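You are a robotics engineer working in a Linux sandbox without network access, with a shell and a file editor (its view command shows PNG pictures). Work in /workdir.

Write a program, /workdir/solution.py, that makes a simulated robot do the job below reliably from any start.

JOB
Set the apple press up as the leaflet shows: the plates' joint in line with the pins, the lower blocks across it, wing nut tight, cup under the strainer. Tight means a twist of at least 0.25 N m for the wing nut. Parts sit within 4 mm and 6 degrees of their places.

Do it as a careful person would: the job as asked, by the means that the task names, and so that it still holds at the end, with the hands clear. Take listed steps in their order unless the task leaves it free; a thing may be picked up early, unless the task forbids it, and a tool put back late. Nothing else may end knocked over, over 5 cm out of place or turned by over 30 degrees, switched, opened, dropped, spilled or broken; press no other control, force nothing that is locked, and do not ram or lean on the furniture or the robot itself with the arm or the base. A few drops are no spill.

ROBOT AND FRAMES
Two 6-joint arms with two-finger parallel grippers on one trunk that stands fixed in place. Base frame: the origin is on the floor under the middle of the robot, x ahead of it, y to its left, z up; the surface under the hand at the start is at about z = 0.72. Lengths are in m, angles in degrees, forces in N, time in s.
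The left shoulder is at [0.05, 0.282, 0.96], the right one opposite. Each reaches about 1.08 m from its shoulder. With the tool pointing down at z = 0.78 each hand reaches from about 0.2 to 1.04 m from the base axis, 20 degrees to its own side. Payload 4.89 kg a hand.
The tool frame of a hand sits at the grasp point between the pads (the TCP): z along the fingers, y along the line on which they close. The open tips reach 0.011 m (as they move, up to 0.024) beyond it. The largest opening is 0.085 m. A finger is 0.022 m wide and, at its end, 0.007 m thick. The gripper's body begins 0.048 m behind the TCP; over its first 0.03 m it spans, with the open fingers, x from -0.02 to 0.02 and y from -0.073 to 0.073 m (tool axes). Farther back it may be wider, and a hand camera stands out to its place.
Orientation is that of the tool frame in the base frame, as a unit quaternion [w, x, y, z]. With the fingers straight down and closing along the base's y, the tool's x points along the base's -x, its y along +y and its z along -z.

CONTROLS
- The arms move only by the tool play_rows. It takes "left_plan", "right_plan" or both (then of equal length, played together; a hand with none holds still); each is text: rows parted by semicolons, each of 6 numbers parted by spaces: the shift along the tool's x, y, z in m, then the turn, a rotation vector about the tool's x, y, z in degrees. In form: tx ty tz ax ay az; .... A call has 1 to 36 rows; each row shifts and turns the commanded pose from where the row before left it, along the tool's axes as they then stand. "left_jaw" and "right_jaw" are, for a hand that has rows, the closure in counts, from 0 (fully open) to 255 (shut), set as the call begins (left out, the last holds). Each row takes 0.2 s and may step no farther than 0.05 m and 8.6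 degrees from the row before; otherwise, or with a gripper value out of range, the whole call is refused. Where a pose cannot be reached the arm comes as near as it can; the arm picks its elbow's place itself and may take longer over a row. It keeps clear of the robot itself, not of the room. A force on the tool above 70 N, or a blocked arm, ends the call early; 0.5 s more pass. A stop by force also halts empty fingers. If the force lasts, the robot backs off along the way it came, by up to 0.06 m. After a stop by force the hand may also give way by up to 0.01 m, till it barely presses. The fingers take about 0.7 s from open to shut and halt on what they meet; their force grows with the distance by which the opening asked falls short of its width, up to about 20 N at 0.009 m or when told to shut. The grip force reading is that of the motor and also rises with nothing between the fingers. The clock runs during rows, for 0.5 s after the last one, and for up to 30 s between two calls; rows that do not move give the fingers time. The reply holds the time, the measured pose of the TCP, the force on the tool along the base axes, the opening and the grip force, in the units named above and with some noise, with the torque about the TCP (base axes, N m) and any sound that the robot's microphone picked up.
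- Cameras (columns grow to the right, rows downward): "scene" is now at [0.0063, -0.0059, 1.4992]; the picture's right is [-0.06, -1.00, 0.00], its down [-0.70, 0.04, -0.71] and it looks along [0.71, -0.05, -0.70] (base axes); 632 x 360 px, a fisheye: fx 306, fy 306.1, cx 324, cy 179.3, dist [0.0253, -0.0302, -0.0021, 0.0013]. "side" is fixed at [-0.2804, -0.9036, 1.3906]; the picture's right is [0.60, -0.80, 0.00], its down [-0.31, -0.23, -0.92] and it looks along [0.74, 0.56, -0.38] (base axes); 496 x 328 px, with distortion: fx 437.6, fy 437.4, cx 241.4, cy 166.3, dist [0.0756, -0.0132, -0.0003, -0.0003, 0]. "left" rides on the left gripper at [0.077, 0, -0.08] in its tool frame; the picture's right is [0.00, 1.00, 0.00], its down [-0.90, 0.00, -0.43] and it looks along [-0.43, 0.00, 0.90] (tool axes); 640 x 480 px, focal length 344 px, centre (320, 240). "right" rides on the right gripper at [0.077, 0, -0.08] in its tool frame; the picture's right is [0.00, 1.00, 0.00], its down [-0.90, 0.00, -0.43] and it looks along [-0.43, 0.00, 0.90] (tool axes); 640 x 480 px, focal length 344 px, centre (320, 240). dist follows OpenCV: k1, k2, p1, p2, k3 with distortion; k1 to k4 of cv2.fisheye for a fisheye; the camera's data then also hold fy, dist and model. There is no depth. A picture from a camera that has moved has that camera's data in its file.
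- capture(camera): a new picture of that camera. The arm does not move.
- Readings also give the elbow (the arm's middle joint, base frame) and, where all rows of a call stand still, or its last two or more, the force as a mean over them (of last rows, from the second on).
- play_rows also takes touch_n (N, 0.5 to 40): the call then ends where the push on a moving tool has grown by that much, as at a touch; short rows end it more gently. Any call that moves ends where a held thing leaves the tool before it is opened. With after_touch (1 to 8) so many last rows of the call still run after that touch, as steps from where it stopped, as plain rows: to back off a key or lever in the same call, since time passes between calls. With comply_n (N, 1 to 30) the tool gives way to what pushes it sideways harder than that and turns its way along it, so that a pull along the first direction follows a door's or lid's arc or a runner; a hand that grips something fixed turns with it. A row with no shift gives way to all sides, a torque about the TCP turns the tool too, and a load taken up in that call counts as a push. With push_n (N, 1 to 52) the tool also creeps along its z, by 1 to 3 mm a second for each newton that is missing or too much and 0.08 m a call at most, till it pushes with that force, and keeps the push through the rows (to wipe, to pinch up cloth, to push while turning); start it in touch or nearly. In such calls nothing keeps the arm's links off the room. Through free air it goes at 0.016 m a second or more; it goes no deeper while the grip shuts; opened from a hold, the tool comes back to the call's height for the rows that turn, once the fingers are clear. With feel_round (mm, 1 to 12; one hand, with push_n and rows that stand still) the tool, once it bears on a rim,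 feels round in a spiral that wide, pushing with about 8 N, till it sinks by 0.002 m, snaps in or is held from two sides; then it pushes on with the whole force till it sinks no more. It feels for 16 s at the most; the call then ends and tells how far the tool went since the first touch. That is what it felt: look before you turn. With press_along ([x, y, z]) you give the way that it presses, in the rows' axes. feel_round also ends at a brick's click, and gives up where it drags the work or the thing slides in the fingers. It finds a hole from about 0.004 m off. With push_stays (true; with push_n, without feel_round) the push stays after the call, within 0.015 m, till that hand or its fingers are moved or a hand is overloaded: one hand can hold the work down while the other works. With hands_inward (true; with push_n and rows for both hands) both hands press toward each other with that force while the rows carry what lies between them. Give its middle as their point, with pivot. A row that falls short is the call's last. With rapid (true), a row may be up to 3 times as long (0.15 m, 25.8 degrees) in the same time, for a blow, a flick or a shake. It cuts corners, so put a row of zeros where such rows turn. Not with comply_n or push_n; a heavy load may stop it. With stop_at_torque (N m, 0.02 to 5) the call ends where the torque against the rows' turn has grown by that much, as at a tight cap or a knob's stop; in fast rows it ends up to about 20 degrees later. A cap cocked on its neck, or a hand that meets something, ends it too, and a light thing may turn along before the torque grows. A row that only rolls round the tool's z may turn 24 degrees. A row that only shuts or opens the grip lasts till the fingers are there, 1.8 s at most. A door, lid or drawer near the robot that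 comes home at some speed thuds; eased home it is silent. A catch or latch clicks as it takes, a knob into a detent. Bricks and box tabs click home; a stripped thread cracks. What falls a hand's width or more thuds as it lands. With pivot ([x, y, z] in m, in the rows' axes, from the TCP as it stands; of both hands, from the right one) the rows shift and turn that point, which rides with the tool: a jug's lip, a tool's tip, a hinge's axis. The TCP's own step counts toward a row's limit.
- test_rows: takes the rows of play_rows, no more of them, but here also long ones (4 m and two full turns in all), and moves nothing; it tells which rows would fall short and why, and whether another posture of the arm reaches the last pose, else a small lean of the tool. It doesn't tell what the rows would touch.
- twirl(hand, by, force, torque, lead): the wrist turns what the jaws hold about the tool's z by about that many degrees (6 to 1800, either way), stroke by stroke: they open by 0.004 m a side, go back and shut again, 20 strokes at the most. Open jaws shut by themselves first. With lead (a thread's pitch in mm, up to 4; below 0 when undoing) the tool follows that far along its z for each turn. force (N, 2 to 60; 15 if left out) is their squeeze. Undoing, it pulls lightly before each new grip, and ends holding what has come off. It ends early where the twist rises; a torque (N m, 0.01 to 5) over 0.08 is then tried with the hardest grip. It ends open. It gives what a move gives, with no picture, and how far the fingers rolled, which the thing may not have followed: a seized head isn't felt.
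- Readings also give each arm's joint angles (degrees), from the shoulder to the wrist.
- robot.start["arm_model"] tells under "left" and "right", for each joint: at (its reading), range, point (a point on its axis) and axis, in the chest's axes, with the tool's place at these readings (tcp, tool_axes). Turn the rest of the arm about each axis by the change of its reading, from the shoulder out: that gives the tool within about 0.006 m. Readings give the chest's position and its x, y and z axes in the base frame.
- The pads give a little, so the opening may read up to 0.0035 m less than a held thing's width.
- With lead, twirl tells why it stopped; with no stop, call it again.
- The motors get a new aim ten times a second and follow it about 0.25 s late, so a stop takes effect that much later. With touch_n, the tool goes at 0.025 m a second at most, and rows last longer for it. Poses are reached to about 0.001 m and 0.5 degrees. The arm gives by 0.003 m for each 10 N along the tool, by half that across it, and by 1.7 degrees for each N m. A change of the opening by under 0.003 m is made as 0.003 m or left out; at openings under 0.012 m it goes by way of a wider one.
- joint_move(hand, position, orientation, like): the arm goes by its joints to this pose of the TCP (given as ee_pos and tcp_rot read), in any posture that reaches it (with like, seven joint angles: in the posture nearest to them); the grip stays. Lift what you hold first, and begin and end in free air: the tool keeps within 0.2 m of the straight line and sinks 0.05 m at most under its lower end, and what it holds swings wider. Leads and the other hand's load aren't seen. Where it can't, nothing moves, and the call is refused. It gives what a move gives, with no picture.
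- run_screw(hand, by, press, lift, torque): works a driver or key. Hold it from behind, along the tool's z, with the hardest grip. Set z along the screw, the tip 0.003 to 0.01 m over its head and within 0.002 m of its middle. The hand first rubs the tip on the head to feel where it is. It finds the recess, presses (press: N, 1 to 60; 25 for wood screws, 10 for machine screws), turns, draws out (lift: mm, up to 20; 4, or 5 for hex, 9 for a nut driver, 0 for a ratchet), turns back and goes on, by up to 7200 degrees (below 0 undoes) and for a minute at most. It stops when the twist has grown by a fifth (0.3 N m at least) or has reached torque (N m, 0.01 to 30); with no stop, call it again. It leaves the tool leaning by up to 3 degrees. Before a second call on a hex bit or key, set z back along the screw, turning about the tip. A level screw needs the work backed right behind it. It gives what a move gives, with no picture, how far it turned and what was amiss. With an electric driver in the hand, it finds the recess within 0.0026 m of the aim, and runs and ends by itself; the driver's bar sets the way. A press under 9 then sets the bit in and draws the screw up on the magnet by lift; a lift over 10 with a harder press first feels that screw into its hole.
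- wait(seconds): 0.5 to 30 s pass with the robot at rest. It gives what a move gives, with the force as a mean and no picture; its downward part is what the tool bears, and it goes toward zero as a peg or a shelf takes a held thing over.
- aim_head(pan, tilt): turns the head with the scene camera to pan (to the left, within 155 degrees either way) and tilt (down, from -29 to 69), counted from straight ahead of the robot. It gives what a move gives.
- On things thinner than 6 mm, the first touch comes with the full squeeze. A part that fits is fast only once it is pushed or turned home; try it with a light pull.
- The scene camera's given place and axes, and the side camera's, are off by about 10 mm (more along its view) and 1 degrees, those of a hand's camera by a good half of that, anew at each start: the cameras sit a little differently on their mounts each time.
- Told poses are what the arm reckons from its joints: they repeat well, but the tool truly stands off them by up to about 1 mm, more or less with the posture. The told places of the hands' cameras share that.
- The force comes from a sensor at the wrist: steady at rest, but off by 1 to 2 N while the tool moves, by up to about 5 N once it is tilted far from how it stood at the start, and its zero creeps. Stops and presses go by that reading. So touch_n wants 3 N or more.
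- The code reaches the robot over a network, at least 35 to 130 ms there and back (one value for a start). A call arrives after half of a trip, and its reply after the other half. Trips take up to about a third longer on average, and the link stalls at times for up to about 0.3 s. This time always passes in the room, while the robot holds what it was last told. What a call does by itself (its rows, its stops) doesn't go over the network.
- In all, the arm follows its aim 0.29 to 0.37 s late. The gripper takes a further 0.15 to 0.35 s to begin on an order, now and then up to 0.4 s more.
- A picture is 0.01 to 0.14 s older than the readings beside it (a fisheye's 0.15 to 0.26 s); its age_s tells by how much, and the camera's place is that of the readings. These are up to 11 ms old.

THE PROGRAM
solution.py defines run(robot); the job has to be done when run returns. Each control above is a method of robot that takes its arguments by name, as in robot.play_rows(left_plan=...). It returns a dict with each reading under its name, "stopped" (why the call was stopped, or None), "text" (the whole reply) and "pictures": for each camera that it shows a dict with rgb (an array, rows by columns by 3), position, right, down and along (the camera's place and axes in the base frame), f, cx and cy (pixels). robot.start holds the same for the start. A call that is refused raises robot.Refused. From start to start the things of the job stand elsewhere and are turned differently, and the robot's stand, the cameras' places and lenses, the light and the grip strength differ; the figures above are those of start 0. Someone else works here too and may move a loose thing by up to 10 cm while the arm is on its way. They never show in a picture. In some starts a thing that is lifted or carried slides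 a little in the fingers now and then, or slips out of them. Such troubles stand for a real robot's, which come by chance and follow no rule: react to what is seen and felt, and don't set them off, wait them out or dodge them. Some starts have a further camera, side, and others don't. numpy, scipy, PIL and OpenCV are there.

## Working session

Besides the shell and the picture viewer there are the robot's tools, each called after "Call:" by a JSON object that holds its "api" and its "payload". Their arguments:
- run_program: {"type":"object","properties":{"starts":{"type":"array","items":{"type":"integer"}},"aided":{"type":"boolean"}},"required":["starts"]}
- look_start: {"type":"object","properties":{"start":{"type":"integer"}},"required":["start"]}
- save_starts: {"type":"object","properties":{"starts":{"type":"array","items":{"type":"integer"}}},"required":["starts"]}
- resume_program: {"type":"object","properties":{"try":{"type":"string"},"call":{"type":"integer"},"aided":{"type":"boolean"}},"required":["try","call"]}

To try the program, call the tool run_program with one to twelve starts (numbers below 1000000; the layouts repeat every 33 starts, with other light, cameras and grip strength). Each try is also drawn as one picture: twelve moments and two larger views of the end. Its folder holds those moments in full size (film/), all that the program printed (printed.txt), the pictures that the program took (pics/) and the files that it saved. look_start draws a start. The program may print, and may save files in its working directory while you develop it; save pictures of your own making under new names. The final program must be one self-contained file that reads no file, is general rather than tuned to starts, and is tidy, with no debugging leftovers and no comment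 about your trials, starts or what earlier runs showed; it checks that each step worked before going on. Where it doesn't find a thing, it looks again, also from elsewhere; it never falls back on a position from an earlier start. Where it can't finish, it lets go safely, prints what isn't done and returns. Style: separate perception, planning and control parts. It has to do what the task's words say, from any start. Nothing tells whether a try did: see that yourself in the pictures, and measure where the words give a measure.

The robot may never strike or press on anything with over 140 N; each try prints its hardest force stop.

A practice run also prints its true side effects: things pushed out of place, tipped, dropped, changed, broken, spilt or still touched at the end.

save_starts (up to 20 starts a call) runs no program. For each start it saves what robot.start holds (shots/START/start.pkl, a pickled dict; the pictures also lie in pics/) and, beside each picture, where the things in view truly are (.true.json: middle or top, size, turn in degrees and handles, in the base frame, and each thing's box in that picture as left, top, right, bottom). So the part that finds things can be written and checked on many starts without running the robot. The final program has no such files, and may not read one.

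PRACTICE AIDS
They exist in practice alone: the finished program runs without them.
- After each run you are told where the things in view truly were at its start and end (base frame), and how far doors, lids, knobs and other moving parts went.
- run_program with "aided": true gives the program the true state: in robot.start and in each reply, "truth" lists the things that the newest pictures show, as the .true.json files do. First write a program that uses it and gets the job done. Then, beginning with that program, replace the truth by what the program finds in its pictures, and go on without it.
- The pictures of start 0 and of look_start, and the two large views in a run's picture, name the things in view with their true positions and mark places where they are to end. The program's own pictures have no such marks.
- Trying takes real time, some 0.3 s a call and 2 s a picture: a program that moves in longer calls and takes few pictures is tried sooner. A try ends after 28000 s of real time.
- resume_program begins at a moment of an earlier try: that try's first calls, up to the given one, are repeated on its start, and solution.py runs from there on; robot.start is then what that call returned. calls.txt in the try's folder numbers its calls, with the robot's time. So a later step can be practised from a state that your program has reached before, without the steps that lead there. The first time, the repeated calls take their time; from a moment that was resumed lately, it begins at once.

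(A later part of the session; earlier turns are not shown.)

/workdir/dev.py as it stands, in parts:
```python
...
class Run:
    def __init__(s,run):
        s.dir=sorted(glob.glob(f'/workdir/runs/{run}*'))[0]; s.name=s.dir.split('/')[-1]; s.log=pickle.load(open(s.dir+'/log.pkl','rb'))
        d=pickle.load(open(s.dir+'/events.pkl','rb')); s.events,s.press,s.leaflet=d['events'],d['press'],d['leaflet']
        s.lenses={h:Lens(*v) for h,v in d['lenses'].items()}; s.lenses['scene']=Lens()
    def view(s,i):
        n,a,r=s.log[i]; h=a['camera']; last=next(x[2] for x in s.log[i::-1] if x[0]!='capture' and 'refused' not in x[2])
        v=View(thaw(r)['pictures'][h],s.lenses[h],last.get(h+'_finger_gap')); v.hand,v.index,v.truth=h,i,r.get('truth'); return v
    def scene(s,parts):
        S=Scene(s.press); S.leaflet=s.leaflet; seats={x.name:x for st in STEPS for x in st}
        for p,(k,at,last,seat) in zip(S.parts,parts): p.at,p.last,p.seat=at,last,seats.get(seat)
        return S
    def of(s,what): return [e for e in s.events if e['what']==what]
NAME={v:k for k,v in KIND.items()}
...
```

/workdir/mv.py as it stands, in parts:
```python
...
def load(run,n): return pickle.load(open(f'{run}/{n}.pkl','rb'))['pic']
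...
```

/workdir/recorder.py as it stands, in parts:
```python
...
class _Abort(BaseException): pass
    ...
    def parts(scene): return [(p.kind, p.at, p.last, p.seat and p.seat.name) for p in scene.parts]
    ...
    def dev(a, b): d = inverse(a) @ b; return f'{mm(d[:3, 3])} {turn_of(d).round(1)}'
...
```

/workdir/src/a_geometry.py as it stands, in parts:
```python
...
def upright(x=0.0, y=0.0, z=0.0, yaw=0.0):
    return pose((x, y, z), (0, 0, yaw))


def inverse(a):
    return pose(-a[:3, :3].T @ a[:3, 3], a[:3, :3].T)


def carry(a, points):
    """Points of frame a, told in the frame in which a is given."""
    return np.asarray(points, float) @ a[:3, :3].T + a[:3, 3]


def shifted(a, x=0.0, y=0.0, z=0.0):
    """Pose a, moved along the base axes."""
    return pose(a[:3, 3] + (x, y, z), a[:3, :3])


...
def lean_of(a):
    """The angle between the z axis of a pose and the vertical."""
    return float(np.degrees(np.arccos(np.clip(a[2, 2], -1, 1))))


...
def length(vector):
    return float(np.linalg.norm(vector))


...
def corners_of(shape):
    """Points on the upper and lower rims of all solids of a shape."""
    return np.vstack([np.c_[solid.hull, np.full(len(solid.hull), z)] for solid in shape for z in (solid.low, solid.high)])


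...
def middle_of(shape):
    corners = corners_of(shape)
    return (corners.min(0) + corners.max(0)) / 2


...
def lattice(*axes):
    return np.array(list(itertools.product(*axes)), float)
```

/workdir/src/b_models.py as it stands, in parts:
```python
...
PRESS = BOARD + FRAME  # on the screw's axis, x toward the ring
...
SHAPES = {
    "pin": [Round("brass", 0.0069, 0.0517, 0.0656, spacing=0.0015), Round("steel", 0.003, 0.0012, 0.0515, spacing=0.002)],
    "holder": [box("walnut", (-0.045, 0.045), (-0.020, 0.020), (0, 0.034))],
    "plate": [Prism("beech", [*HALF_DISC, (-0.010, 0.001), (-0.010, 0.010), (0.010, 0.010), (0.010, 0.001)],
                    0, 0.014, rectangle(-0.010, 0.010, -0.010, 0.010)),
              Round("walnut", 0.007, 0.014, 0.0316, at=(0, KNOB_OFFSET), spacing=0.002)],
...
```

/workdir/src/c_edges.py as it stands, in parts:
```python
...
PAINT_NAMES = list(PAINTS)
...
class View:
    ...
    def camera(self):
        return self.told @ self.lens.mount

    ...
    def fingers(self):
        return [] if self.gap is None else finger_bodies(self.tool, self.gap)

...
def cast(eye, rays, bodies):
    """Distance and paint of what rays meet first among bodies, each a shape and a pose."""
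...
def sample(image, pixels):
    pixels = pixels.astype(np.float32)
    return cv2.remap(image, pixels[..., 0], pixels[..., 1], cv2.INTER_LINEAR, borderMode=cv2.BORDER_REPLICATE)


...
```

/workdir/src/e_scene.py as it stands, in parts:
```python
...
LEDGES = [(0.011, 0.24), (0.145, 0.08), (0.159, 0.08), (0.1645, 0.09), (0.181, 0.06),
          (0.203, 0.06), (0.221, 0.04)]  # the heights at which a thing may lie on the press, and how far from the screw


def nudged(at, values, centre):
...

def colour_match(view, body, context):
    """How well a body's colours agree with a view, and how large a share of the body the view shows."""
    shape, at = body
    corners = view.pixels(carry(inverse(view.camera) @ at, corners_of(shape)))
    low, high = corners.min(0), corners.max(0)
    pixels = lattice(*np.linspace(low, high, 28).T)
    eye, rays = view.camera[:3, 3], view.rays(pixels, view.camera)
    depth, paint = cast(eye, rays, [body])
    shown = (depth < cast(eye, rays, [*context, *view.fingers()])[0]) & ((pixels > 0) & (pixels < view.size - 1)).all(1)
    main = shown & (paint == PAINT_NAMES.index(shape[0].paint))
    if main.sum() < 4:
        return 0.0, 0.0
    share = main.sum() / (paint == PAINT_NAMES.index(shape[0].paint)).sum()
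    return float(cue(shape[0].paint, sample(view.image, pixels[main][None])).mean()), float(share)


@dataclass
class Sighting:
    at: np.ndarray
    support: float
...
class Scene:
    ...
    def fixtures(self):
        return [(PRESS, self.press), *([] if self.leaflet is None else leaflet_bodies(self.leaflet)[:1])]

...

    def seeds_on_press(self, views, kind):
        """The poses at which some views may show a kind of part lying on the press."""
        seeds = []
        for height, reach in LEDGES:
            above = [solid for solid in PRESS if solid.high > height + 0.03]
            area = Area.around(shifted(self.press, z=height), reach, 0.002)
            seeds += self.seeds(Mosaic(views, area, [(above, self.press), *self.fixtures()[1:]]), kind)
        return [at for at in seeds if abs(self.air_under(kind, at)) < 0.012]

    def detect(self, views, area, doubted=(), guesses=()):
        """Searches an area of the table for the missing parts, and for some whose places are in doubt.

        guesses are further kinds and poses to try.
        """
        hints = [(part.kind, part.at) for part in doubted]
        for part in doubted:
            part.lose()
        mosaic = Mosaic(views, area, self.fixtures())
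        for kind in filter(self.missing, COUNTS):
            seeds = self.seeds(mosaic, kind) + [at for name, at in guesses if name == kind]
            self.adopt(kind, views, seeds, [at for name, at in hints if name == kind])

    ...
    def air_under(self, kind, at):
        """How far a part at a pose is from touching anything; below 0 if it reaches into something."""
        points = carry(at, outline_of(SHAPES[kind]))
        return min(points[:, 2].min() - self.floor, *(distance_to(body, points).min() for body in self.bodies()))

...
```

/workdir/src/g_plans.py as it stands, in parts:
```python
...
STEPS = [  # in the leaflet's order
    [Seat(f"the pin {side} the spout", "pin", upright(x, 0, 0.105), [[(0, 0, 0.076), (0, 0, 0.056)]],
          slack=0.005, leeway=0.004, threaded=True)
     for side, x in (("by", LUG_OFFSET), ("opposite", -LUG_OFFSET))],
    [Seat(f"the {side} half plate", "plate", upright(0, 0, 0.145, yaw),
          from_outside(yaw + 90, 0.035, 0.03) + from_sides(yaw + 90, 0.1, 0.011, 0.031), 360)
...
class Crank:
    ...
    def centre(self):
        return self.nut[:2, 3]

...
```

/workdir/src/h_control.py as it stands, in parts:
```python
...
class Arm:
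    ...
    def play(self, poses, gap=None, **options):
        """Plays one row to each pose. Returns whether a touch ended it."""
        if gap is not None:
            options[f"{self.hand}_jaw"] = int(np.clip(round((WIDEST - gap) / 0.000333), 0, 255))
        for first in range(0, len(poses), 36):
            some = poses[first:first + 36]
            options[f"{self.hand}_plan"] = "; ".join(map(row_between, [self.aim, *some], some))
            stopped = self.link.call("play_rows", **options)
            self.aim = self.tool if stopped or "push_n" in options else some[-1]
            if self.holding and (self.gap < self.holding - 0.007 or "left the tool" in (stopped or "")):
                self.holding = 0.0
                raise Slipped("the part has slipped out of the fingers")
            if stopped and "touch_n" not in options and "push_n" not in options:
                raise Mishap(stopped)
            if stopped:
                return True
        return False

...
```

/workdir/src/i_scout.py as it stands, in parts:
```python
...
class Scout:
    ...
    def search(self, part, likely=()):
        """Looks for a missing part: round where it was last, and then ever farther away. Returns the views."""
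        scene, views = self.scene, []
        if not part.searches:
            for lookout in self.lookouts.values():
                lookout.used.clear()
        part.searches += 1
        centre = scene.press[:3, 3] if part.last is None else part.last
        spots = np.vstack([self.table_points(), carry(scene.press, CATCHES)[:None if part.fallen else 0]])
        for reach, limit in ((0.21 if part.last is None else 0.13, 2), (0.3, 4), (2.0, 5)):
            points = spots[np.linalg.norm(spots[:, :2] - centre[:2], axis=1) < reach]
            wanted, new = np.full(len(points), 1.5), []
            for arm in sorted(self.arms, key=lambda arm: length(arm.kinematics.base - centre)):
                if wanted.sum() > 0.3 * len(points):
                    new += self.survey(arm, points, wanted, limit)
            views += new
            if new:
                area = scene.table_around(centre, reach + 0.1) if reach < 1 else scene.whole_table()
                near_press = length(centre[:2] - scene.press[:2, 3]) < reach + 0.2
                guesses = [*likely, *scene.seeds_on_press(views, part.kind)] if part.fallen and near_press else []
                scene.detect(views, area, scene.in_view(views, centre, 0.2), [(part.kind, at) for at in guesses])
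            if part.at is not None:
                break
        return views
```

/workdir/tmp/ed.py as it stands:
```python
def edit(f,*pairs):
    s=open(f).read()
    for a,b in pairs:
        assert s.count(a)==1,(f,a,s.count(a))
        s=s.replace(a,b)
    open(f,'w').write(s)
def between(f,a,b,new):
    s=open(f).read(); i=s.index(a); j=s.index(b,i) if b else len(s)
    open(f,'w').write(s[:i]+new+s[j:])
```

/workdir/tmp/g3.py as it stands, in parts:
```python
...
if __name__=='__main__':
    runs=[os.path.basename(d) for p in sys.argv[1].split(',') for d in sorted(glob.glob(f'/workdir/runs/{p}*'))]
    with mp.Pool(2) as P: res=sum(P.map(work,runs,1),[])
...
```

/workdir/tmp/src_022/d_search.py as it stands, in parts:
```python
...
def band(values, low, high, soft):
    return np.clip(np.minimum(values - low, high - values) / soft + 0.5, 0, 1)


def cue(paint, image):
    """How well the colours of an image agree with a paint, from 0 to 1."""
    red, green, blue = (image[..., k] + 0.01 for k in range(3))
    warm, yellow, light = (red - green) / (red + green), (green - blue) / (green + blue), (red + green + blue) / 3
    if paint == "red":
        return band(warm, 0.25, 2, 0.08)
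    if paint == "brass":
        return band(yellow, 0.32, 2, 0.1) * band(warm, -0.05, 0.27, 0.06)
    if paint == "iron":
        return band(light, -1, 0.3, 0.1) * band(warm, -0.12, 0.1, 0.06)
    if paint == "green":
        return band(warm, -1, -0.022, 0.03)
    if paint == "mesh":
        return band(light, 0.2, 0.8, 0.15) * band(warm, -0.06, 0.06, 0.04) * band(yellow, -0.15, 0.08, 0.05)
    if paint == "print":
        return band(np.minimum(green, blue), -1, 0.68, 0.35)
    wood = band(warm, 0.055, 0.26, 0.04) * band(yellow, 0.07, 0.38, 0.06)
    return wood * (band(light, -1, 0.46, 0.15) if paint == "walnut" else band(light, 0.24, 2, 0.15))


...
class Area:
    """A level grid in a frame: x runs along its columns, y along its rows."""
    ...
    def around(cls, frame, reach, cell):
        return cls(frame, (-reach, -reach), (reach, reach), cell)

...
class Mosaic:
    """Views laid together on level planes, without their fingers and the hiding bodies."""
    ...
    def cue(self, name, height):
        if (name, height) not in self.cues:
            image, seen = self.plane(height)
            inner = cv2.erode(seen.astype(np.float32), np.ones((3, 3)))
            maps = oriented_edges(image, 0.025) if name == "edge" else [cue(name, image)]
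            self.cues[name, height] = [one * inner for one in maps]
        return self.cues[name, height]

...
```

View /workdir/tmp/o.png

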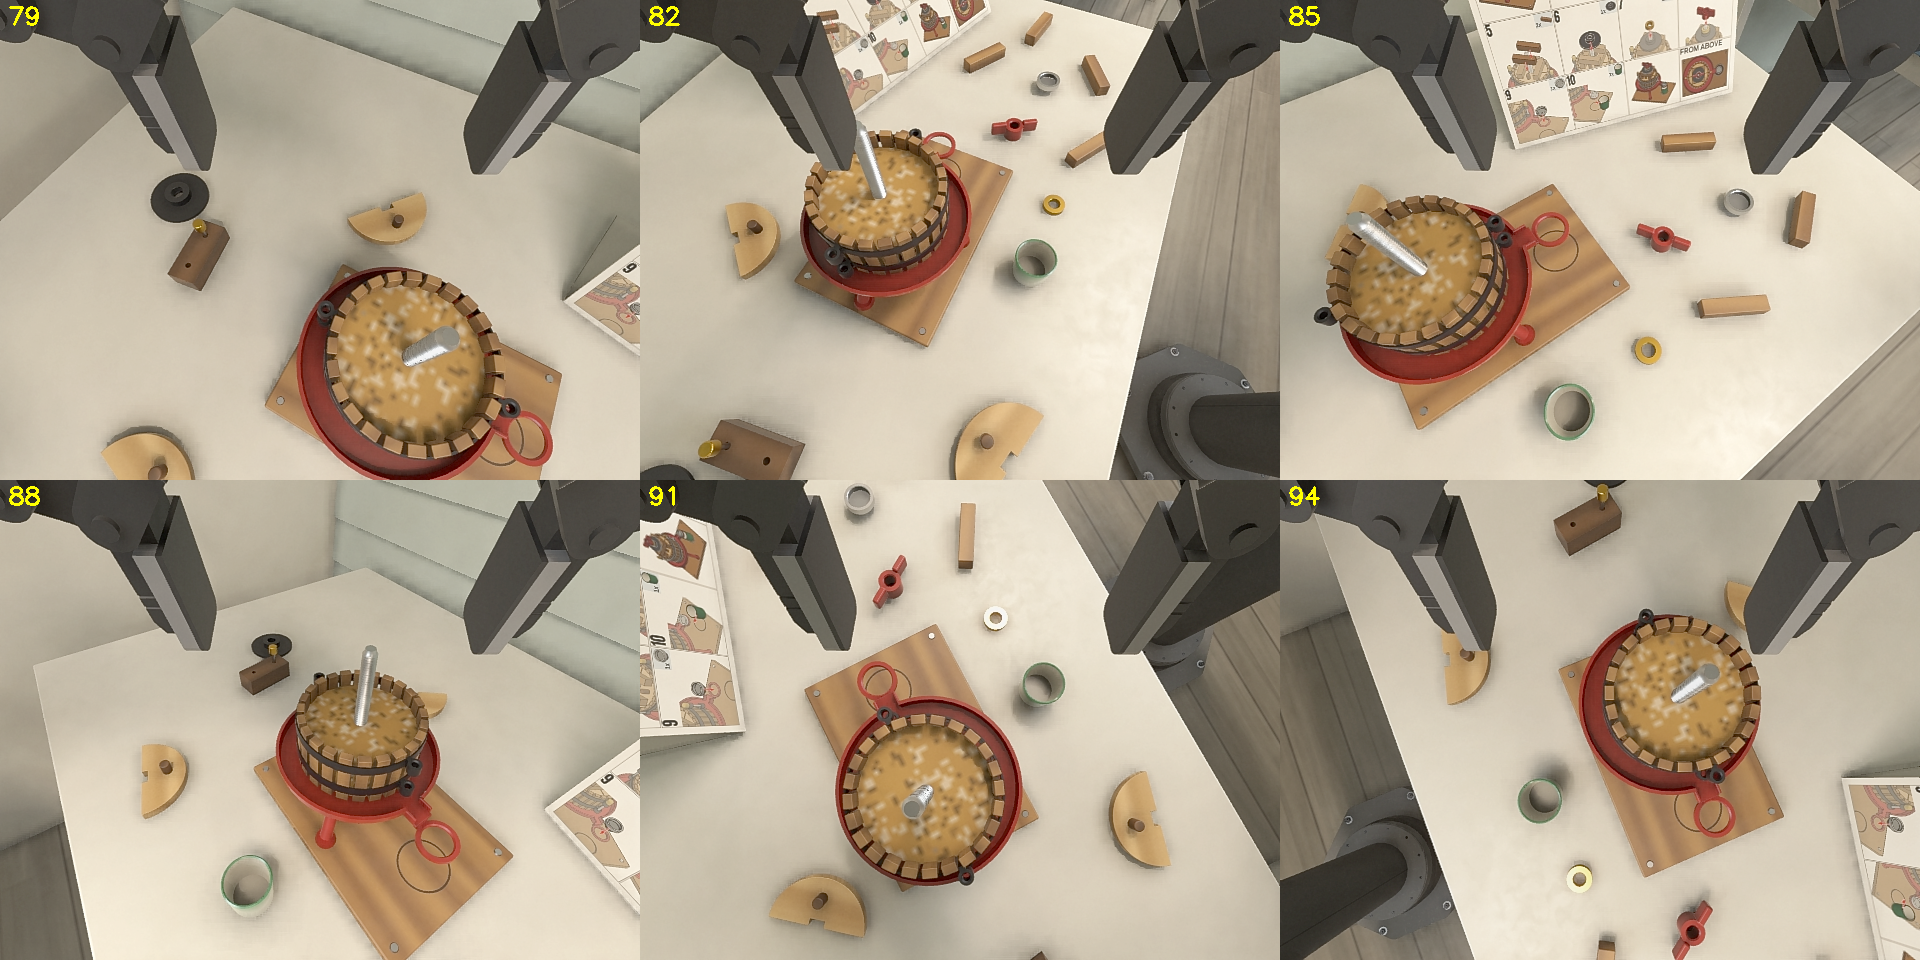

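```bash
cd /workdir; cat > tmp/w1.py <<'EOF'
import sys; sys.path.insert(0,'/workdir')
from dev import *
R=Run('027_start24')
print(carry(inverse(R.press),(0.895,0.116,0.738))*1e3)
for i,(n,a,r) in enumerate(R.log):
    if n=='capture' and i>70:
        for t in r.get('truth') or []:
            if t['name']=='basket pin' and t['centre'][2]<0.745: print(i,t)
R=Run('027_start26'); print(carry(inverse(R.press),(0.807,0.116,0.733))*1e3)
print([t for t in R.log[76][2]['truth'] if t['name']=='basket pin'])
EOF
python tmp/w1.py | cut -c1-400 | head -20; tail -5 runs/027_start24/printed.txt | cut -c1-300
```

```text
[-21.55499152  57.5477937   17.08148961]
79 {'name': 'basket pin', 'centre': [0.895, 0.116, 0.738], 'size': [0.015, 0.015, 0.066], 'yaw': -154.0, 'tilt': 85, 'foot_top_z': [0.725, 0.751]}
82 {'name': 'basket pin', 'centre': [0.895, 0.116, 0.738], 'size': [0.015, 0.015, 0.066], 'yaw': -154.0, 'tilt': 85, 'foot_top_z': [0.725, 0.751]}
85 {'name': 'basket pin', 'centre': [0.895, 0.116, 0.738], 'size': [0.015, 0.015, 0.066], 'yaw': -154.0, 'tilt': 85, 'foot_top_z': [0.725, 0.751]}
88 {'name': 'basket pin', 'centre': [0.895, 0.116, 0.738], 'size': [0.015, 0.015, 0.066], 'yaw': -154.0, 'tilt': 85, 'foot_top_z': [0.725, 0.751]}
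91 {'name': 'basket pin', 'centre': [0.895, 0.116, 0.738], 'size': [0.015, 0.015, 0.066], 'yaw': -154.0, 'tilt': 85, 'foot_top_z': [0.725, 0.751]}
94 {'name': 'basket pin', 'centre': [0.895, 0.116, 0.738], 'size': [0.015, 0.015, 0.066], 'yaw': -154.0, 'tilt': 85, 'foot_top_z': [0.725, 0.751]}
97 {'name': 'basket pin', 'centre': [0.895, 0.116, 0.738], 'size': [0.015, 0.015, 0.066], 'yaw': -154.0, 'tilt': 85, 'foot_top_z': [0.725, 0.751]}
100 {'name': 'basket pin', 'centre': [0.895, 0.116, 0.738], 'size': [0.015, 0.015, 0.066], 'yaw': -154.0, 'tilt': 85, 'foot_top_z': [0.725, 0.751]}
107 {'name': 'basket pin', 'centre': [0.895, 0.116, 0.738], 'size': [0.015, 0.015, 0.066], 'yaw': -154.0, 'tilt': 85, 'foot_top_z': [0.725, 0.751]}
120 {'name': 'basket pin', 'centre': [0.895, 0.116, 0.738], 'size': [0.015, 0.015, 0.066], 'yaw': -154.0, 'tilt': 85, 'foot_top_z': [0.725, 0.751]}
123 {'name': 'basket pin', 'centre': [0.895, 0.116, 0.738], 'size': [0.015, 0.015, 0.066], 'yaw': -154.0, 'tilt': 85, 'foot_top_z': [0.725, 0.751]}
126 {'name': 'basket pin', 'centre': [0.895, 0.116, 0.738], 'size': [0.015, 0.015, 0.066], 'yaw': -154.0, 'tilt': 85, 'foot_top_z': [0.725, 0.751]}
131 {'name': 'basket pin', 'centre': [0.895, 0.116, 0.738], 'size': [0.015, 0.015, 0.066], 'yaw': -154.0, 'tilt': 85, 'foot_top_z': [0.725, 0.751]}
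134 {'name': 'basket pin', 'centre': [0.895, 0.116, 0.738], 'size': [0.015, 0.015, 0.066], 'yaw': -154.0, 'tilt': 85, 'foot_top_z': [0.725, 0.751]}
137 {'name': 'basket pin', 'centre': [0.895, 0.116, 0.738], 'size': [0.015, 0.015, 0.066], 'yaw': -154.0, 'tilt': 85, 'foot_top_z': [0.725, 0.751]}
140 {'name': 'basket pin', 'centre': [0.895, 0.116, 0.738], 'size': [0.015, 0.015, 0.066], 'yaw': -154.0, 'tilt': 85, 'foot_top_z': [0.725, 0.751]}
143 {'name': 'basket pin', 'centre': [0.895, 0.116, 0.738], 'size': [0.015, 0.015, 0.066], 'yaw': -154.0, 'tilt': 85, 'foot_top_z': [0.725, 0.751]}
146 {'name': 'basket pin', 'centre': [0.895, 0.116, 0.738], 'size': [0.015, 0.015, 0.066], 'yaw': -154.0, 'tilt': 85, 'foot_top_z': [0.725, 0.751]}
149 {'name': 'basket pin', 'centre': [0.895, 0.116, 0.738], 'size': [0.015, 0.015, 0.066], 'yaw': -154.0, 'tilt': 85, 'foot_top_z': [0.725, 0.751]}
[343] Trying again: the pin was not in the fingers.
[350] Dragging pin [ 50.  46. 148.] [ 56.  71. -61.]
[350] Trying again: there is no way to take the pin.
[368] Trying again: the part has slipped out of the fingers.
[370] Not done: the pin by the spout is not in place; the pin opposite the spout is not in place; the rear half plate is not in place; the front half plate is not in place; the right lower block is not in place; the left lower block is not in place; the rear upper block is not in place; the front up
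```

```bash
cd /workdir; cat > tmp/drops.py <<'EOF'
import sys; sys.path.insert(0,'/workdir')
from dev import *
import os
for d in sorted(sum((glob.glob(f'/workdir/runs/{p}*') for p in sys.argv[1:]),[])):
    if not os.path.exists(d+'/events.pkl'): continue
    R=Run(os.path.basename(d)); L=R.log; P=inverse(R.press)
    for e in R.of('let_go'):
        i=e['call']; t=[t for t in R.of('take') if t['call']<i][-1]; kind=t['kind']; h=t['hand']
        real=any('left the tool' in (L[j][2].get('stopped') or '') for j in range(t['call'],i+1))
        ee=next(L[j][2][h+'_ee_pos'] for j in range(i,0,-1) if h+'_ee_pos' in L[j][2])
        def things(rng):
            T={}
            for j in rng:
                for x in L[j][2].get('truth') or []:
                    if x['name']==NAME[kind]: T[tuple(x['centre'])]=x
            return T
        nxt=min([x['call'] for x in R.of('take') if x['call']>i]+[len(L)])
        before=things(range(0,t['call']+6)); after=things([j for j in range(i,min(nxt+6,len(L))) if L[j][0]=='capture'])
        new=[x for c,x in after.items() if all(length(np.subtract(c,b))>0.002 for b in before)]
        if not new and not real: continue
        x=new[0] if new else None
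        print(R.name,i,kind,'REAL' if real else 'inj ','from',(carry(P,ee)*1e3).round(),'to',x and (carry(P,x['centre'])*1e3).round(),'tilt',x and x.get('tilt',0),'ran',x and round(length(np.subtract(x['centre'],ee)[:2])*1e3))
EOF
timeout 580 python tmp/drops.py 021 022 023 024 025 026 027 2>&1 | cut -c1-200
```

```text
024_start10 136 plate REAL from [-400.  -46.  102.] to [-419.  -46.   17.] tilt 0 ran 20
025_start10 222 block REAL from [360.  45.  97.] to None tilt None ran None
025_start14 61 pin REAL from [-355.  -64.  125.] to None tilt None ran None
025_start14 272 plate REAL from [-192. -121.   81.] to [-202. -119.   16.] tilt 0 ran 11
025_start15 161 block REAL from [590.  -2.  76.] to [605.  14.  11.] tilt 0 ran 22
025_start15 254 block REAL from [ 410. -107.   74.] to [437. -98.  11.] tilt 90 ran 29
025_start15 397 strainer REAL from [176. -24. 130.] to [169. -70.  22.] tilt 0 ran 46
025_start16 87 pin REAL from [-226. -111.  140.] to [-244. -113.    5.] tilt 85 ran 19
025_start16 287 disc REAL from [-172.  124.   92.] to None tilt None ran None
025_start16 334 washer REAL from [393.  27.  88.] to [418.  10.   3.] tilt 0 ran 29
025_start27 125 pin REAL from [ 83.  -7. 267.] to [ 86.  -1. 137.] tilt 0 ran 7
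026_start30 155 pin REAL from [-340.  -80.  121.] to None tilt None ran None
026_start9 84 pin REAL from [-171. -107.  138.] to [-181. -143.    5.] tilt 85 ran 37
026_start9 103 pin REAL from [  27. -182.   89.] to [ -63. -178.    5.] tilt 85 ran 89
027_start0 184 block inj  from [218. -80.  97.] to [227. -52.  11.] tilt 0 ran 30
027_start0 257 block inj  from [432.  -5.  97.] to [435.  17.  16.] tilt 88 ran 22
027_start0 445 strainer inj  from [134. 100.  99.] to [134.  99.  22.] tilt 0 ran 1
027_start11 99 pin inj  from [-127.  -33.  179.] to [-159.  -39.    6.] tilt 85 ran 33
027_start11 207 plate inj  from [-108.    2.  223.] to [-138.  -51.   25.] tilt 7 ran 61
027_start11 241 plate inj  from [  3.  77. 231.] to [ 53. 269.  16.] tilt 0 ran 199
027_start15 207 block inj  from [179. -34. 129.] to [188. -15.  23.] tilt 90 ran 22
027_start15 230 block inj  from [ -60. -243.  104.] to [ -76. -215.   92.] tilt 90 ran 32
027_start15 364 washer REAL from [ 411. -142.   87.] to [ 434. -172.    4.] tilt 0 ran 37
027_start15 464 strainer inj  from [167.  -1. 152.] to [ 400. -160.   10.] tilt 180 ran 282
027_start20 150 plate inj  from [-143.   60.  224.] to [-260.    3.   15.] tilt 0 ran 130
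027_start20 402 nut inj  from [ 94. -22. 239.] to [ 485. -131.   14.] tilt 90 ran 406
027_start20 435 nut inj  from [396. -82.  89.] to [293.  -1.  14.] tilt 90 ran 131
027_start24 73 pin inj  from [-135.    3.  186.] to [-22.  58.  17.] tilt 85 ran 126
027_start24 212 pin REAL from [ 65.  15. 217.] to None tilt None ran None
027_start24 365 pin REAL from [ 64.  19. 216.] to None tilt None ran None
027_start26 67 pin inj  from [-103.   -5.  250.] to [-123.  -32.   13.] tilt 71 ran 34
027_start26 193 pin REAL from [ 70. -23. 219.] to None tilt None ran None
027_start28 138 plate inj  from [-152.  -67.  225.] to [ -78. -121.   25.] tilt 12 ran 92
027_start28 159 plate inj  from [ -54. -110.  222.] to [-150. -171.   14.] tilt 150 ran 113
027_start29 266 block inj  from [110.  33. 236.] to [237. -23.  17.] tilt 87 ran 139
027_start30 122 pin inj  from [-200.  -37.  161.] to [-206.   -9.   19.] tilt 85 ran 28
027_start30 233 pin REAL from [ 71.  35. 211.] to None tilt None ran None
027_start30 254 pin REAL from [-34. -62. 211.] to None tilt None ran None
027_start31 170 plate inj  from [-143. -184.   66.] to [-143. -184.   15.] tilt 0 ran 0
027_start31 246 block inj  from [425. -52.  98.] to [437. -38.  10.] tilt 90 ran 18
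027_start31 296 block inj  from [291. -52.  95.] to [273. -68.  10.] tilt 90 ran 24
027_start32 203 block inj  from [382.  73.  98.] to [380.  96.  26.] tilt 84 ran 23
027_start32 226 block inj  from [362.  91.  97.] to [367.  96.  13.] tilt 90 ran 7
027_start9 122 pin inj  from [-190.  -93.  138.] to [-173.  -96.    5.] tilt 85 ran 17
027_start9 173 pin REAL from [ 71.  17. 213.] to None tilt None ran None
027_start9 209 pin inj  from [ -34. -100.  203.] to [-162. -180.    5.] tilt 85 ran 151
027_start9 429 block inj  from [ 424. -166.   95.] to [ 471. -192.   10.] tilt 180 ran 54
```

```bash
cd /workdir; cat tmp/ed.py; cat tmp/g3.py; cat > tmp/mkfall.py <<'EOF'
"""collects searches for fallen parts, with the truth"""
import sys; sys.path.insert(0,'/workdir')
from dev import *
import os
items=[]
for d in sorted(sum((glob.glob(f'/workdir/runs/{p}*') for p in sys.argv[1:]),[])):
    if not os.path.exists(d+'/events.pkl'): continue
    R=Run(os.path.basename(d)); L=R.log; P=inverse(R.press); seen={}
    for s in R.of('search'):
        if not s.get('fallen'): continue
        for e in R.of('detect'):
            if not (s['call']<e['call']<=s.get('end',1e9)) or 'after' not in e: continue
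            kind=s['kind']; T={}
            for j in e['views']:
                for x in L[j][2].get('truth') or []:
                    if x['name']==NAME[kind]: T[tuple(np.round(x['centre'],2))]=x
            known=[carry(at,middle_of(SHAPES[k])) for k,at,_,_ in e['parts'] if k==kind and at is not None]
            new=[x for x in T.values() if all(length(np.subtract(x['centre'],b))>0.008 for b in known)]
            key=(kind,tuple(new[0]['centre']) if new else s['call']//60); seen[key]=seen.get(key,0)+1
            if seen[key]>4: continue
            idx=[i for i,(k,at,_,_) in enumerate(e['parts']) if k==kind and at is None and e['fallen'][i]]
            if not idx: continue
            got=e['after'][idx[0]][1]
            items.append(dict(run=R.name,call=e['call'],kind=kind,index=idx[0],truth=new,level=len([x for x in R.of('detect') if s['call']<x['call']<e['call']])))
            print(R.name,e['call'],kind,len(e['views']),[((carry(P,x['centre'])*1e3).round().tolist(),x.get('tilt',0)) for x in new],
                  None if got is None else round(1e3*min([length(carry(got,middle_of(SHAPES[kind]))-x['centre']) for x in new]+[9])))
pickle.dump(items,open('/workdir/tmp/fall.pkl','wb'))
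EOF
timeout 580 python tmp/mkfall.py 024 025 026 027 | cut -c1-150
```

```text
def edit(f,*pairs):
    s=open(f).read()
    for a,b in pairs:
        assert s.count(a)==1,(f,a,s.count(a))
        s=s.replace(a,b)
    open(f,'w').write(s)
def between(f,a,b,new):
    s=open(f).read(); i=s.index(a); j=s.index(b,i) if b else len(s)
    open(f,'w').write(s[:i]+new+s[j:])
"""redo detect events; true and false candidate scores.  PREFIXES [every]"""
import sys; sys.path.insert(0,'/workdir')
from dev import *
import dev,os,collections,multiprocessing as mp
cv2.setNumThreads(1)
def work(run):
    R=Run(run); out=[]; old=dev.sight_resting; seenkey=collections.Counter()
    for e in R.of('detect'):
        S=R.scene(e['parts']); V=[R.view(i) for i in e['views']]
        key=(len(V),tuple(e['doubted']),tuple(p.kind for p in S.missing())); seenkey[key]+=1
        if seenkey[key]>1: continue
        for p,f in zip(S.parts,e.get('fallen',[])): p.fallen=f
        A=Area(np.eye(4),(0,0),(1,1),1); A.frame,A.size,A.cell=e['area']
        todo=[S.parts[i] for i in e['doubted']]+S.missing(); before={id(p):p.at for p in todo}; rec=[]
        def s2(views,kind,*a,**k):
            r=old(views,kind,*a,**k); rec.append((kind,r)); return r
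        dev.sight_resting=s2; S.detect(V,A,[S.parts[i] for i in e['doubted']]); dev.sight_resting=old
        T=[t for v in V for t in v.truth or [] if t['name'] in KIND]
        def err(kind,at): return min((length(np.array(t['centre'])-carry(at,middle_of(SHAPES[kind]))) for t in T if KIND[t['name']]==kind),default=9)
        for k,r in rec:
            if any(r.at is p.at for p in todo): out.append(('took',run,e['call'],k,len(V),err(k,r.at),r.score))
            elif err(k,r.at)>.012 and not S.taken(k,r.at): out.append(('false',run,e['call'],k,len(V),err(k,r.at),r.score))
        for p in todo:
            if p.at is None:
                if before[id(p)] is not None and err(p.kind,before[id(p)])<.006: out.append(('lost',run,e['call'],p.kind,len(V),0,0))
                elif len(V)>1 and any(KIND[t['name']]==p.kind and all(q.at is None or length(np.array(t['centre'])-carry(q.at,middle_of(SHAPES[q.kind])))>.02 for q in S.parts if q.kind==p.kind) for t in T): out.append(('miss',run,e['call'],p.kind,len(V),0,0))
    return out
if __name__=='__main__':
    runs=[os.path.basename(d) for p in sys.argv[1].split(',') for d in sorted(glob.glob(f'/workdir/runs/{p}*'))]
    with mp.Pool(2) as P: res=sum(P.map(work,runs,1),[])
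    for k in COUNTS:
        t=[x for x in res if x[0]=='took' and x[3]==k and x[5]<.006]; f=sorted((x for x in res if x[0]=='false' and x[3]==k),key=lambda x:-x[6])
        print(k,len(t),'err',round(np.sqrt(np.mean([x[5]**2 for x in t]))*1e3,2),'score',np.percentile([x[6] for x in t],[0,3,50]).round(2),'false',[(x[1][4:],x[2],round(x[6],2)) for x in f[:3]])
    for x in res:
        if x[0] in('lost','miss') or (x[0]=='took' and x[5]>.004): print(*x[:5],round(x[5],3),round(x[6],2))
024_start10 145 plate 2 [([-419.0, -46.0, 17.0], 0)] 2
025_start10 231 block 2 [([389.0, 70.0, 12.0], 0)] 2
025_start10 247 block 2 [([419.0, 148.0, 12.0], 0)] 1
025_start14 70 pin 2 [([-353.0, -62.0, 37.0], 3)] 4
025_start14 285 plate 2 [([-202.0, -119.0, 16.0], 0)] 3
025_start15 170 block 2 [([605.0, 14.0, 11.0], 0)] 0
025_start15 263 block 2 [([437.0, -98.0, 11.0], 90)] 1
025_start15 406 strainer 2 [([169.0, -70.0, 22.0], 0)] 168
025_start15 412 strainer 2 [([169.0, -70.0, 22.0], 0)] 185
025_start15 422 strainer 2 [([169.0, -70.0, 22.0], 0)] 177
025_start15 437 strainer 2 [([169.0, -70.0, 22.0], 0)] 170
025_start16 96 pin 2 [([-244.0, -113.0, 5.0], 85)] 1
025_start16 296 disc 2 [([-191.0, 132.0, 8.0], 0)] 1
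025_start16 343 washer 2 [([418.0, 10.0, 3.0], 0)] 1
025_start17 152 pin 2 [([100.0, -7.0, 134.0], 3)] None
025_start17 161 pin 2 [([100.0, -7.0, 134.0], 3)] 153
025_start17 173 pin 2 [([100.0, -7.0, 134.0], 3)] None
025_start17 187 pin 2 [([100.0, -7.0, 134.0], 3)] None
025_start27 138 pin 2 [([86.0, -1.0, 137.0], 0)] None
026_start30 164 pin 2 [([-338.0, -79.0, 36.0], 4)] 4
026_start9 93 pin 2 [([-181.0, -143.0, 5.0], 85)] 1
026_start9 112 pin 2 [([-63.0, -178.0, 5.0], 85)] 1
027_start0 195 block 2 [([227.0, -52.0, 11.0], 0)] 1
027_start0 266 block 2 [([435.0, 17.0, 16.0], 88)] 5
027_start0 454 strainer 2 [([134.0, 99.0, 22.0], 0)] 11
027_start11 110 pin 2 [([-159.0, -39.0, 6.0], 85)] 1
027_start11 216 plate 2 [([-138.0, -51.0, 25.0], 7)] 2
027_start11 250 plate 2 [([53.0, 269.0, 16.0], 0)] 1
027_start15 218 block 2 [([188.0, -15.0, 23.0], 90)] 12
027_start15 242 block 2 [([-76.0, -216.0, 11.0], 90)] 0
027_start15 373 washer 2 [([434.0, -172.0, 4.0], 0)] 0
027_start15 473 strainer 2 [([400.0, -160.0, 10.0], 180)] 7
027_start15 489 strainer 2 [([400.0, -160.0, 10.0], 180)] 4
027_start15 505 strainer 2 [([401.0, -160.0, 10.0], 180)] 3
027_start15 521 strainer 2 [([401.0, -160.0, 10.0], 180)] 4
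027_start15 537 strainer 2 [([443.0, -85.0, 10.0], 180)] 2
027_start15 553 strainer 2 [] 9000
027_start15 572 strainer 2 [] 9000
027_start15 591 strainer 2 [([445.0, -85.0, 10.0], 180)] None
027_start15 600 strainer 5 [([445.0, -85.0, 10.0], 180)] None
027_start15 635 strainer 15 [([445.0, -85.0, 10.0], 180)] None
027_start15 643 strainer 2 [([445.0, -85.0, 10.0], 180)] None
027_start20 159 plate 2 [([-260.0, 3.0, 15.0], 0)] 391
027_start20 173 plate 2 [([-260.0, 3.0, 15.0], 0)] 321
027_start20 183 plate 2 [([-260.0, 3.0, 15.0], 0)] None
027_start20 195 plate 6 [([-260.0, 3.0, 15.0], 0)] 2
027_start20 411 nut 2 [([485.0, -131.0, 14.0], 90)] None
027_start20 423 nut 6 [([485.0, -131.0, 14.0], 90)] 1
027_start20 448 nut 2 [([293.0, -1.0, 14.0], 90)] 4
027_start20 461 nut 2 [([293.0, -1.0, 14.0], 90)] 259
027_start20 472 nut 2 [([293.0, -1.0, 14.0], 90)] 20
027_start20 485 nut 2 [([293.0, -1.0, 14.0], 90)] None
027_start24 82 pin 2 [([-22.0, 58.0, 17.0], 85)] 175
027_start24 88 pin 2 [([-22.0, 58.0, 17.0], 85)] None
027_start24 100 pin 6 [([-22.0, 58.0, 17.0], 85)] 182
027_start24 123 pin 2 [([-22.0, 58.0, 17.0], 85)] 312
027_start26 76 pin 2 [([-123.0, -32.0, 13.0], 71)] 4
027_start26 88 pin 2 [([-123.0, -32.0, 13.0], 71)] 4
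027_start26 101 pin 2 [([-123.0, -31.0, 13.0], 71)] 4
027_start26 116 pin 2 [([-122.0, -31.0, 13.0], 71)] 4
027_start26 128 pin 2 [([-122.0, -31.0, 13.0], 71)] 4
027_start26 143 pin 2 [([-122.0, -31.0, 13.0], 71)] 4
027_start26 155 pin 2 [([-122.0, -31.0, 13.0], 71)] 4
027_start28 147 plate 2 [([-78.0, -121.0, 25.0], 12)] 9
027_start28 172 plate 2 [([-150.0, -171.0, 14.0], 150)] None
027_start28 184 plate 6 [([-150.0, -171.0, 14.0], 150)] None
027_start28 222 plate 16 [([-150.0, -171.0, 14.0], 150)] None
027_start28 258 plate 2 [([-150.0, -171.0, 14.0], 150)] 322
027_start29 275 block 2 [([237.0, -23.0, 17.0], 87)] 7
027_start30 131 pin 2 [([-206.0, -9.0, 19.0], 85)] None
027_start30 145 pin 6 [([-206.0, -9.0, 19.0], 85)] 291
027_start30 151 pin 2 [([-206.0, -9.0, 19.0], 85)] 38
027_start30 162 pin 2 [([-206.0, -9.0, 19.0], 85)] 39
027_start30 208 pin 2 [([-205.0, -11.0, 19.0], 85)] None
027_start30 220 pin 6 [([-205.0, -11.0, 19.0], 85)] 290
027_start30 243 pin 2 [([-205.0, -11.0, 19.0], 85)] 197
027_start30 263 pin 2 [([-205.0, -11.0, 19.0], 85)] 29
027_start31 181 plate 2 [([-143.0, -184.0, 15.0], 0)] 1
027_start31 257 block 2 [([437.0, -38.0, 10.0], 90)] 1
027_start31 305 block 2 [([273.0, -68.0, 10.0], 90)] 1
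027_start32 214 block 2 [([380.0, 96.0, 26.0], 84)] 16
027_start32 235 block 2 [([367.0, 96.0, 13.0], 90)] 2
027_start32 386 washer 2 [([257.0, -108.0, 6.0], 0)] 2
027_start9 131 pin 2 [([-173.0, -96.0, 5.0], 85)] 310
027_start9 137 pin 2 [([-173.0, -96.0, 5.0], 85)] 4
027_start9 162 pin 2 [([-180.0, -95.0, 5.0], 85)] 313
027_start9 187 pin 2 [([-180.0, -95.0, 5.0], 85)] 50
027_start9 222 pin 2 [([-162.0, -180.0, 5.0], 85)] 340
027_start9 245 pin 2 [([-162.0, -180.0, 5.0], 85)] None
027_start9 257 pin 6 [([-162.0, -180.0, 5.0], 85)] 1
027_start9 438 block 2 [([471.0, -192.0, 10.0], 180)] 1
```

```bash
cd /workdir/tmp; cp -r ../src ../tmp/src_027; cat > e1.py <<'EOF'
from ed import *
edit('../src/d_search.py',
('''    if paint == "mesh":
''','''    if paint == "steel":
        return band(warm, -0.08, 0.08, 0.06) * band(yellow, -0.15, 0.14, 0.08)
    if paint == "mesh":
'''))
between('../src/e_scene.py','def colour_match','@dataclass\nclass Sighting','''def colour_match(view, body, context):
    """How well a body's colours agree with a view, and how large a share of the body the view shows."""
    shape, at = body
    corners = view.pixels(carry(inverse(view.camera) @ at, corners_of(shape)))
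    pixels = lattice(*np.linspace(corners.min(0), corners.max(0), 28).T)
    eye, rays = view.camera[:3, 3], view.rays(pixels, view.camera)
    depth, paint = cast(eye, rays, [body])
    shown = (depth < cast(eye, rays, [*context, *view.fingers()])[0]) & ((pixels > 0) & (pixels < view.size - 1)).all(1)
    main, steel = (paint == PAINT_NAMES.index(name) for name in (shape[0].paint, "steel"))
    if (main & shown).sum() < 4:
        return 0.0, 0.0
    colours = sample(view.image, pixels[None])[0]
    match = cue(shape[0].paint, colours[main & shown]).mean()
    if (steel & shown).sum() >= 12:
        match = min(match, 1.5 * cue("steel", colours[steel & shown]).mean())
    return float(match), float(shown[main].mean())


''')
between('../src/e_scene.py','    def seeds_on_press','    def detect','''    def seeds_aloft(self, views, part):
        """The poses at which some views may show a fallen part lying on the press, or on other parts."""
        ledges = [(shifted(self.press, z=height), reach) for height, reach in LEDGES]
        ledges += [(upright(*part.last[:2], self.floor + height), 0.16) for height in HEAPS]
        seeds = []
        for frame, reach in ledges:
            if frame[2, 3] < part.last[2] and length(frame[:2, 3] - part.last[:2]) < reach + 0.2:
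                above = [solid for solid in PRESS if self.floor + solid.high > frame[2, 3] + 0.03]
                hiding = [(above, self.press), *self.fixtures()[1:]]
                seeds += self.seeds(Mosaic(views, Area.around(frame, reach, 0.002), hiding), part.kind)
        return [at for at in seeds if abs(self.air_under(part.kind, at)) < 0.008]

''')
edit('../src/e_scene.py',('''how far from the screw
''','''how far from the screw
HEAPS = (0.014, 0.022, 0.034)  # the heights at which it may lie on other parts
'''))
edit('../src/i_scout.py',('''                near_press = length(centre[:2] - scene.press[:2, 3]) < reach + 0.2
                guesses = [*likely, *scene.seeds_on_press(views, part.kind)] if part.fallen and near_press else []
''','''                guesses = [*likely, *scene.seeds_aloft(views, part)] if part.fallen else []
'''))
EOF
python e1.py; cat > bench.py <<'EOF'
"""replays the searches for fallen parts"""
import sys; sys.path.insert(0,'/workdir')
from dev import *
import dev,functools,multiprocessing as mp
cv2.setNumThreads(1)
@functools.lru_cache(1)
def run_of(n): return Run(n)
def prepare(it):
    R=run_of(it['run']); e=next(e for e in R.of('detect') if e['call']==it['call']); S=R.scene(e['parts']); V=[R.view(i) for i in e['views']]
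    for p,f in zip(S.parts,e['fallen']): p.fallen=f
    A=Area(np.eye(4),(0,0),(1,1),1); A.frame,A.size,A.cell=e['area']; part=S.parts[it['index']]
    g=[x for x in R.of('let_go') if x['call']<it['call']]
    first=[x for x in R.of('search') if x['call']<it['call'] and x['kind']==it['kind'] and (not g or x['call']>g[-1]['call'])]
    if first and first[0]['parts'][it['index']][2] is not None: part.last=first[0]['parts'][it['index']][2]
    return R,e,S,V,A,part
def work(it):
    R,e,S,V,A,part=prepare(it); kind=it['kind']; t0=time.time(); rec=[]; old=dev.sight_resting
    def s2(views,k,*a,**kw):
        r=old(views,k,*a,**kw)
        if k==kind: rec.append((r,len(views)))
        return r
    seats=next(([s for s in st if all(p.seat is not s for p in S.parts)] for st in STEPS if st[0].kind==kind and any(all(p.seat is not s for p in S.parts) for s in st)),[])
    dev.sight_resting=s2
    guesses=[*[S.press@s.at for s in seats],*S.seeds_aloft(V,part)]
    S.detect(V,A,[S.parts[i] for i in e['doubted']],[(kind,at) for at in guesses]); dev.sight_resting=old
    def err(at): return 1e3*min([length(carry(at,middle_of(SHAPES[kind]))-x['centre']) for x in it['truth']]+[9])
    others=[carry(p.at,middle_of(SHAPES[kind])) for p in S.parts if p.kind==kind and p is not part and p.at is not None]
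    rec=[(r,n) for r,n in rec if all(length(carry(r.at,middle_of(SHAPES[kind]))-o)>.015 for o in others)]
    fmt=lambda x:'-' if x is None else f'{x[0].score:.2f}(s{x[0].support:.2f} c{x[0].colour:.2f} n{x[1]} z{(x[0].at[2,3]-S.floor)*1e3:.0f} l{lean_of(x[0].at):.0f} e{err(x[0].at):.0f})'
    good=max((x for x in rec if err(x[0].at)<8),key=lambda x:x[0].score,default=None); bad=max((x for x in rec if err(x[0].at)>=8),key=lambda x:x[0].score,default=None)
    got=None if part.at is None else err(part.at)
    return got,f"{it['run'][:3]}_{it['run'][9:]}:{it['call']} {kind} t{it['truth'][0].get('tilt',0) if it['truth'] else '?'} got {got and round(got)} | {fmt(good)} | {fmt(bad)} {time.time()-t0:.0f}s"
if __name__=='__main__':
    items=pickle.load(open('/workdir/tmp/fall.pkl','rb'))
    if len(sys.argv)>1 and sys.argv[1]!='all': items=[it for it in items if any(a==it['kind'] or a==f"{it['run'][:3]}_{it['run'][9:]}:{it['call']}" for a in sys.argv[1].split(','))]
    with mp.Pool(2) as P: res=P.map(work,items,2)
    for got,line in res:
        if got is None or got>3.5 or len(sys.argv)>2: print(line)
    print('good',sum(g is not None and g<=3.5 for g,_ in res),'near',sum(g is not None and 3.5<g<8 for g,_ in res),'false',sum(g is not None and g>=8 for g,_ in res),'none',sum(g is None for g,_ in res))
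EOF
cd ..; time timeout 580 python tmp/bench.py pin v
```

```text
025_14:70 pin t3 got None | - | - 6s
025_16:96 pin t85 got 181 | - | - 6s
025_17:152 pin t3 got None | - | - 2s
025_17:161 pin t3 got 307 | - | - 6s
025_17:173 pin t3 got None | - | - 3s
025_17:187 pin t3 got 307 | - | - 6s
025_27:138 pin t0 got None | - | - 4s
026_30:164 pin t4 got None | 0.00(s0.77 c0.00 n2 z4 l0 e4) | 0.31(s0.36 c0.74 n2 z37 l85 e28) 9s
026_9:93 pin t85 got 1 | 0.55(s0.77 c0.50 n2 z4 l87 e1) | 0.29(s0.41 c0.50 n2 z3 l85 e49) 9s
026_9:112 pin t85 got 1 | 0.44(s0.75 c0.34 n2 z3 l85 e1) | 0.11(s0.29 c0.15 n2 z4 l0 e45) 8s
027_11:110 pin t85 got 1 | 0.71(s0.79 c0.80 n2 z3 l85 e1) | 0.72(s0.87 c0.68 n1 z15 l0 e359) 10s
027_24:82 pin t85 got None | - | 0.31(s0.41 c0.57 n1 z14 l85 e294) 11s
027_24:88 pin t85 got None | - | 0.32(s0.73 c0.19 n1 z26 l0 e265) 12s
027_24:100 pin t85 got None | - | 0.29(s0.63 c0.21 n2 z26 l0 e262) 17s
027_24:123 pin t85 got 312 | - | 0.50(s0.76 c0.43 n1 z18 l0 e259) 11s
027_26:76 pin t71 got 4 | 0.67(s0.71 c0.90 n2 z14 l85 e4) | 0.52(s0.64 c0.65 n2 z17 l85 e37) 14s
027_26:88 pin t71 got 4 | 0.65(s0.72 c0.80 n2 z14 l85 e4) | 0.51(s0.58 c0.77 n2 z17 l85 e32) 12s
027_26:101 pin t71 got 4 | 0.64(s0.71 c0.83 n2 z17 l85 e7) | 0.49(s0.57 c0.76 n2 z17 l85 e33) 11s
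027_26:116 pin t71 got 4 | 0.65(s0.71 c0.84 n2 z14 l85 e4) | 0.47(s0.61 c0.60 n2 z14 l85 e34) 12s
027_26:128 pin t71 got 4 | 0.61(s0.70 c0.78 n2 z14 l85 e4) | 0.48(s0.60 c0.65 n2 z14 l85 e33) 11s
027_26:143 pin t71 got 4 | 0.63(s0.70 c0.79 n2 z14 l85 e4) | 0.44(s0.53 c0.70 n2 z17 l85 e33) 11s
027_26:155 pin t71 got 4 | 0.63(s0.71 c0.79 n2 z14 l85 e4) | 0.44(s0.52 c0.69 n2 z17 l85 e33) 11s
027_30:131 pin t85 got 1 | 0.69(s0.72 c0.92 n2 z17 l85 e1) | 0.62(s0.65 c0.90 n2 z25 l85 e9) 11s
027_30:145 pin t85 got 1 | 0.67(s0.69 c0.92 n3 z17 l85 e1) | 0.64(s0.65 c0.96 n3 z25 l85 e9) 18s
027_30:151 pin t85 got 1 | 0.71(s0.73 c0.95 n2 z17 l85 e1) | 0.66(s0.68 c0.97 n2 z25 l85 e9) 11s
027_30:162 pin t85 got 3 | 0.68(s0.71 c0.92 n2 z17 l85 e3) | 0.61(s0.66 c0.84 n2 z25 l85 e10) 13s
027_30:208 pin t85 got 1 | 0.65(s0.67 c0.95 n2 z17 l85 e1) | 0.55(s0.57 c0.94 n2 z25 l85 e9) 12s
027_30:220 pin t85 got 3 | 0.68(s0.69 c0.96 n3 z17 l85 e3) | 0.60(s0.61 c0.94 n3 z24 l85 e8) 22s
027_30:243 pin t85 got 197 | - | 0.71(s0.75 c0.88 n2 z148 l85 e197) 13s
027_30:263 pin t85 got 29 | - | 0.54(s0.64 c0.70 n2 z15 l0 e29) 16s
027_9:131 pin t85 got 1 | 0.58(s0.78 c0.55 n2 z3 l85 e1) | 0.41(s0.53 c0.60 n2 z3 l85 e48) 10s
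027_9:137 pin t85 got 4 | 0.52(s0.63 c0.67 n2 z3 l85 e4) | 0.45(s0.54 c0.68 n2 z3 l85 e40) 7s
027_9:162 pin t85 got 1 | 0.49(s0.67 c0.53 n2 z3 l85 e1) | 0.34(s0.47 c0.54 n2 z3 l85 e49) 11s
027_9:187 pin t85 got 50 | - | 0.44(s0.53 c0.69 n2 z2 l85 e50) 10s
027_9:222 pin t85 got 1 | 0.53(s0.76 c0.49 n2 z3 l85 e1) | 0.31(s0.42 c0.54 n2 z3 l85 e35) 12s
027_9:245 pin t85 got None | - | 0.12(s0.49 c0.06 n2 z149 l0 e252) 10s
027_9:257 pin t85 got 1 | 0.59(s0.75 c0.63 n3 z2 l85 e1) | 0.28(s0.33 c0.69 n3 z3 l85 e42) 18s
good 13 near 8 false 7 none 9
real	3m20.840s
user	6m33.375s
sys	0m0.862s
```

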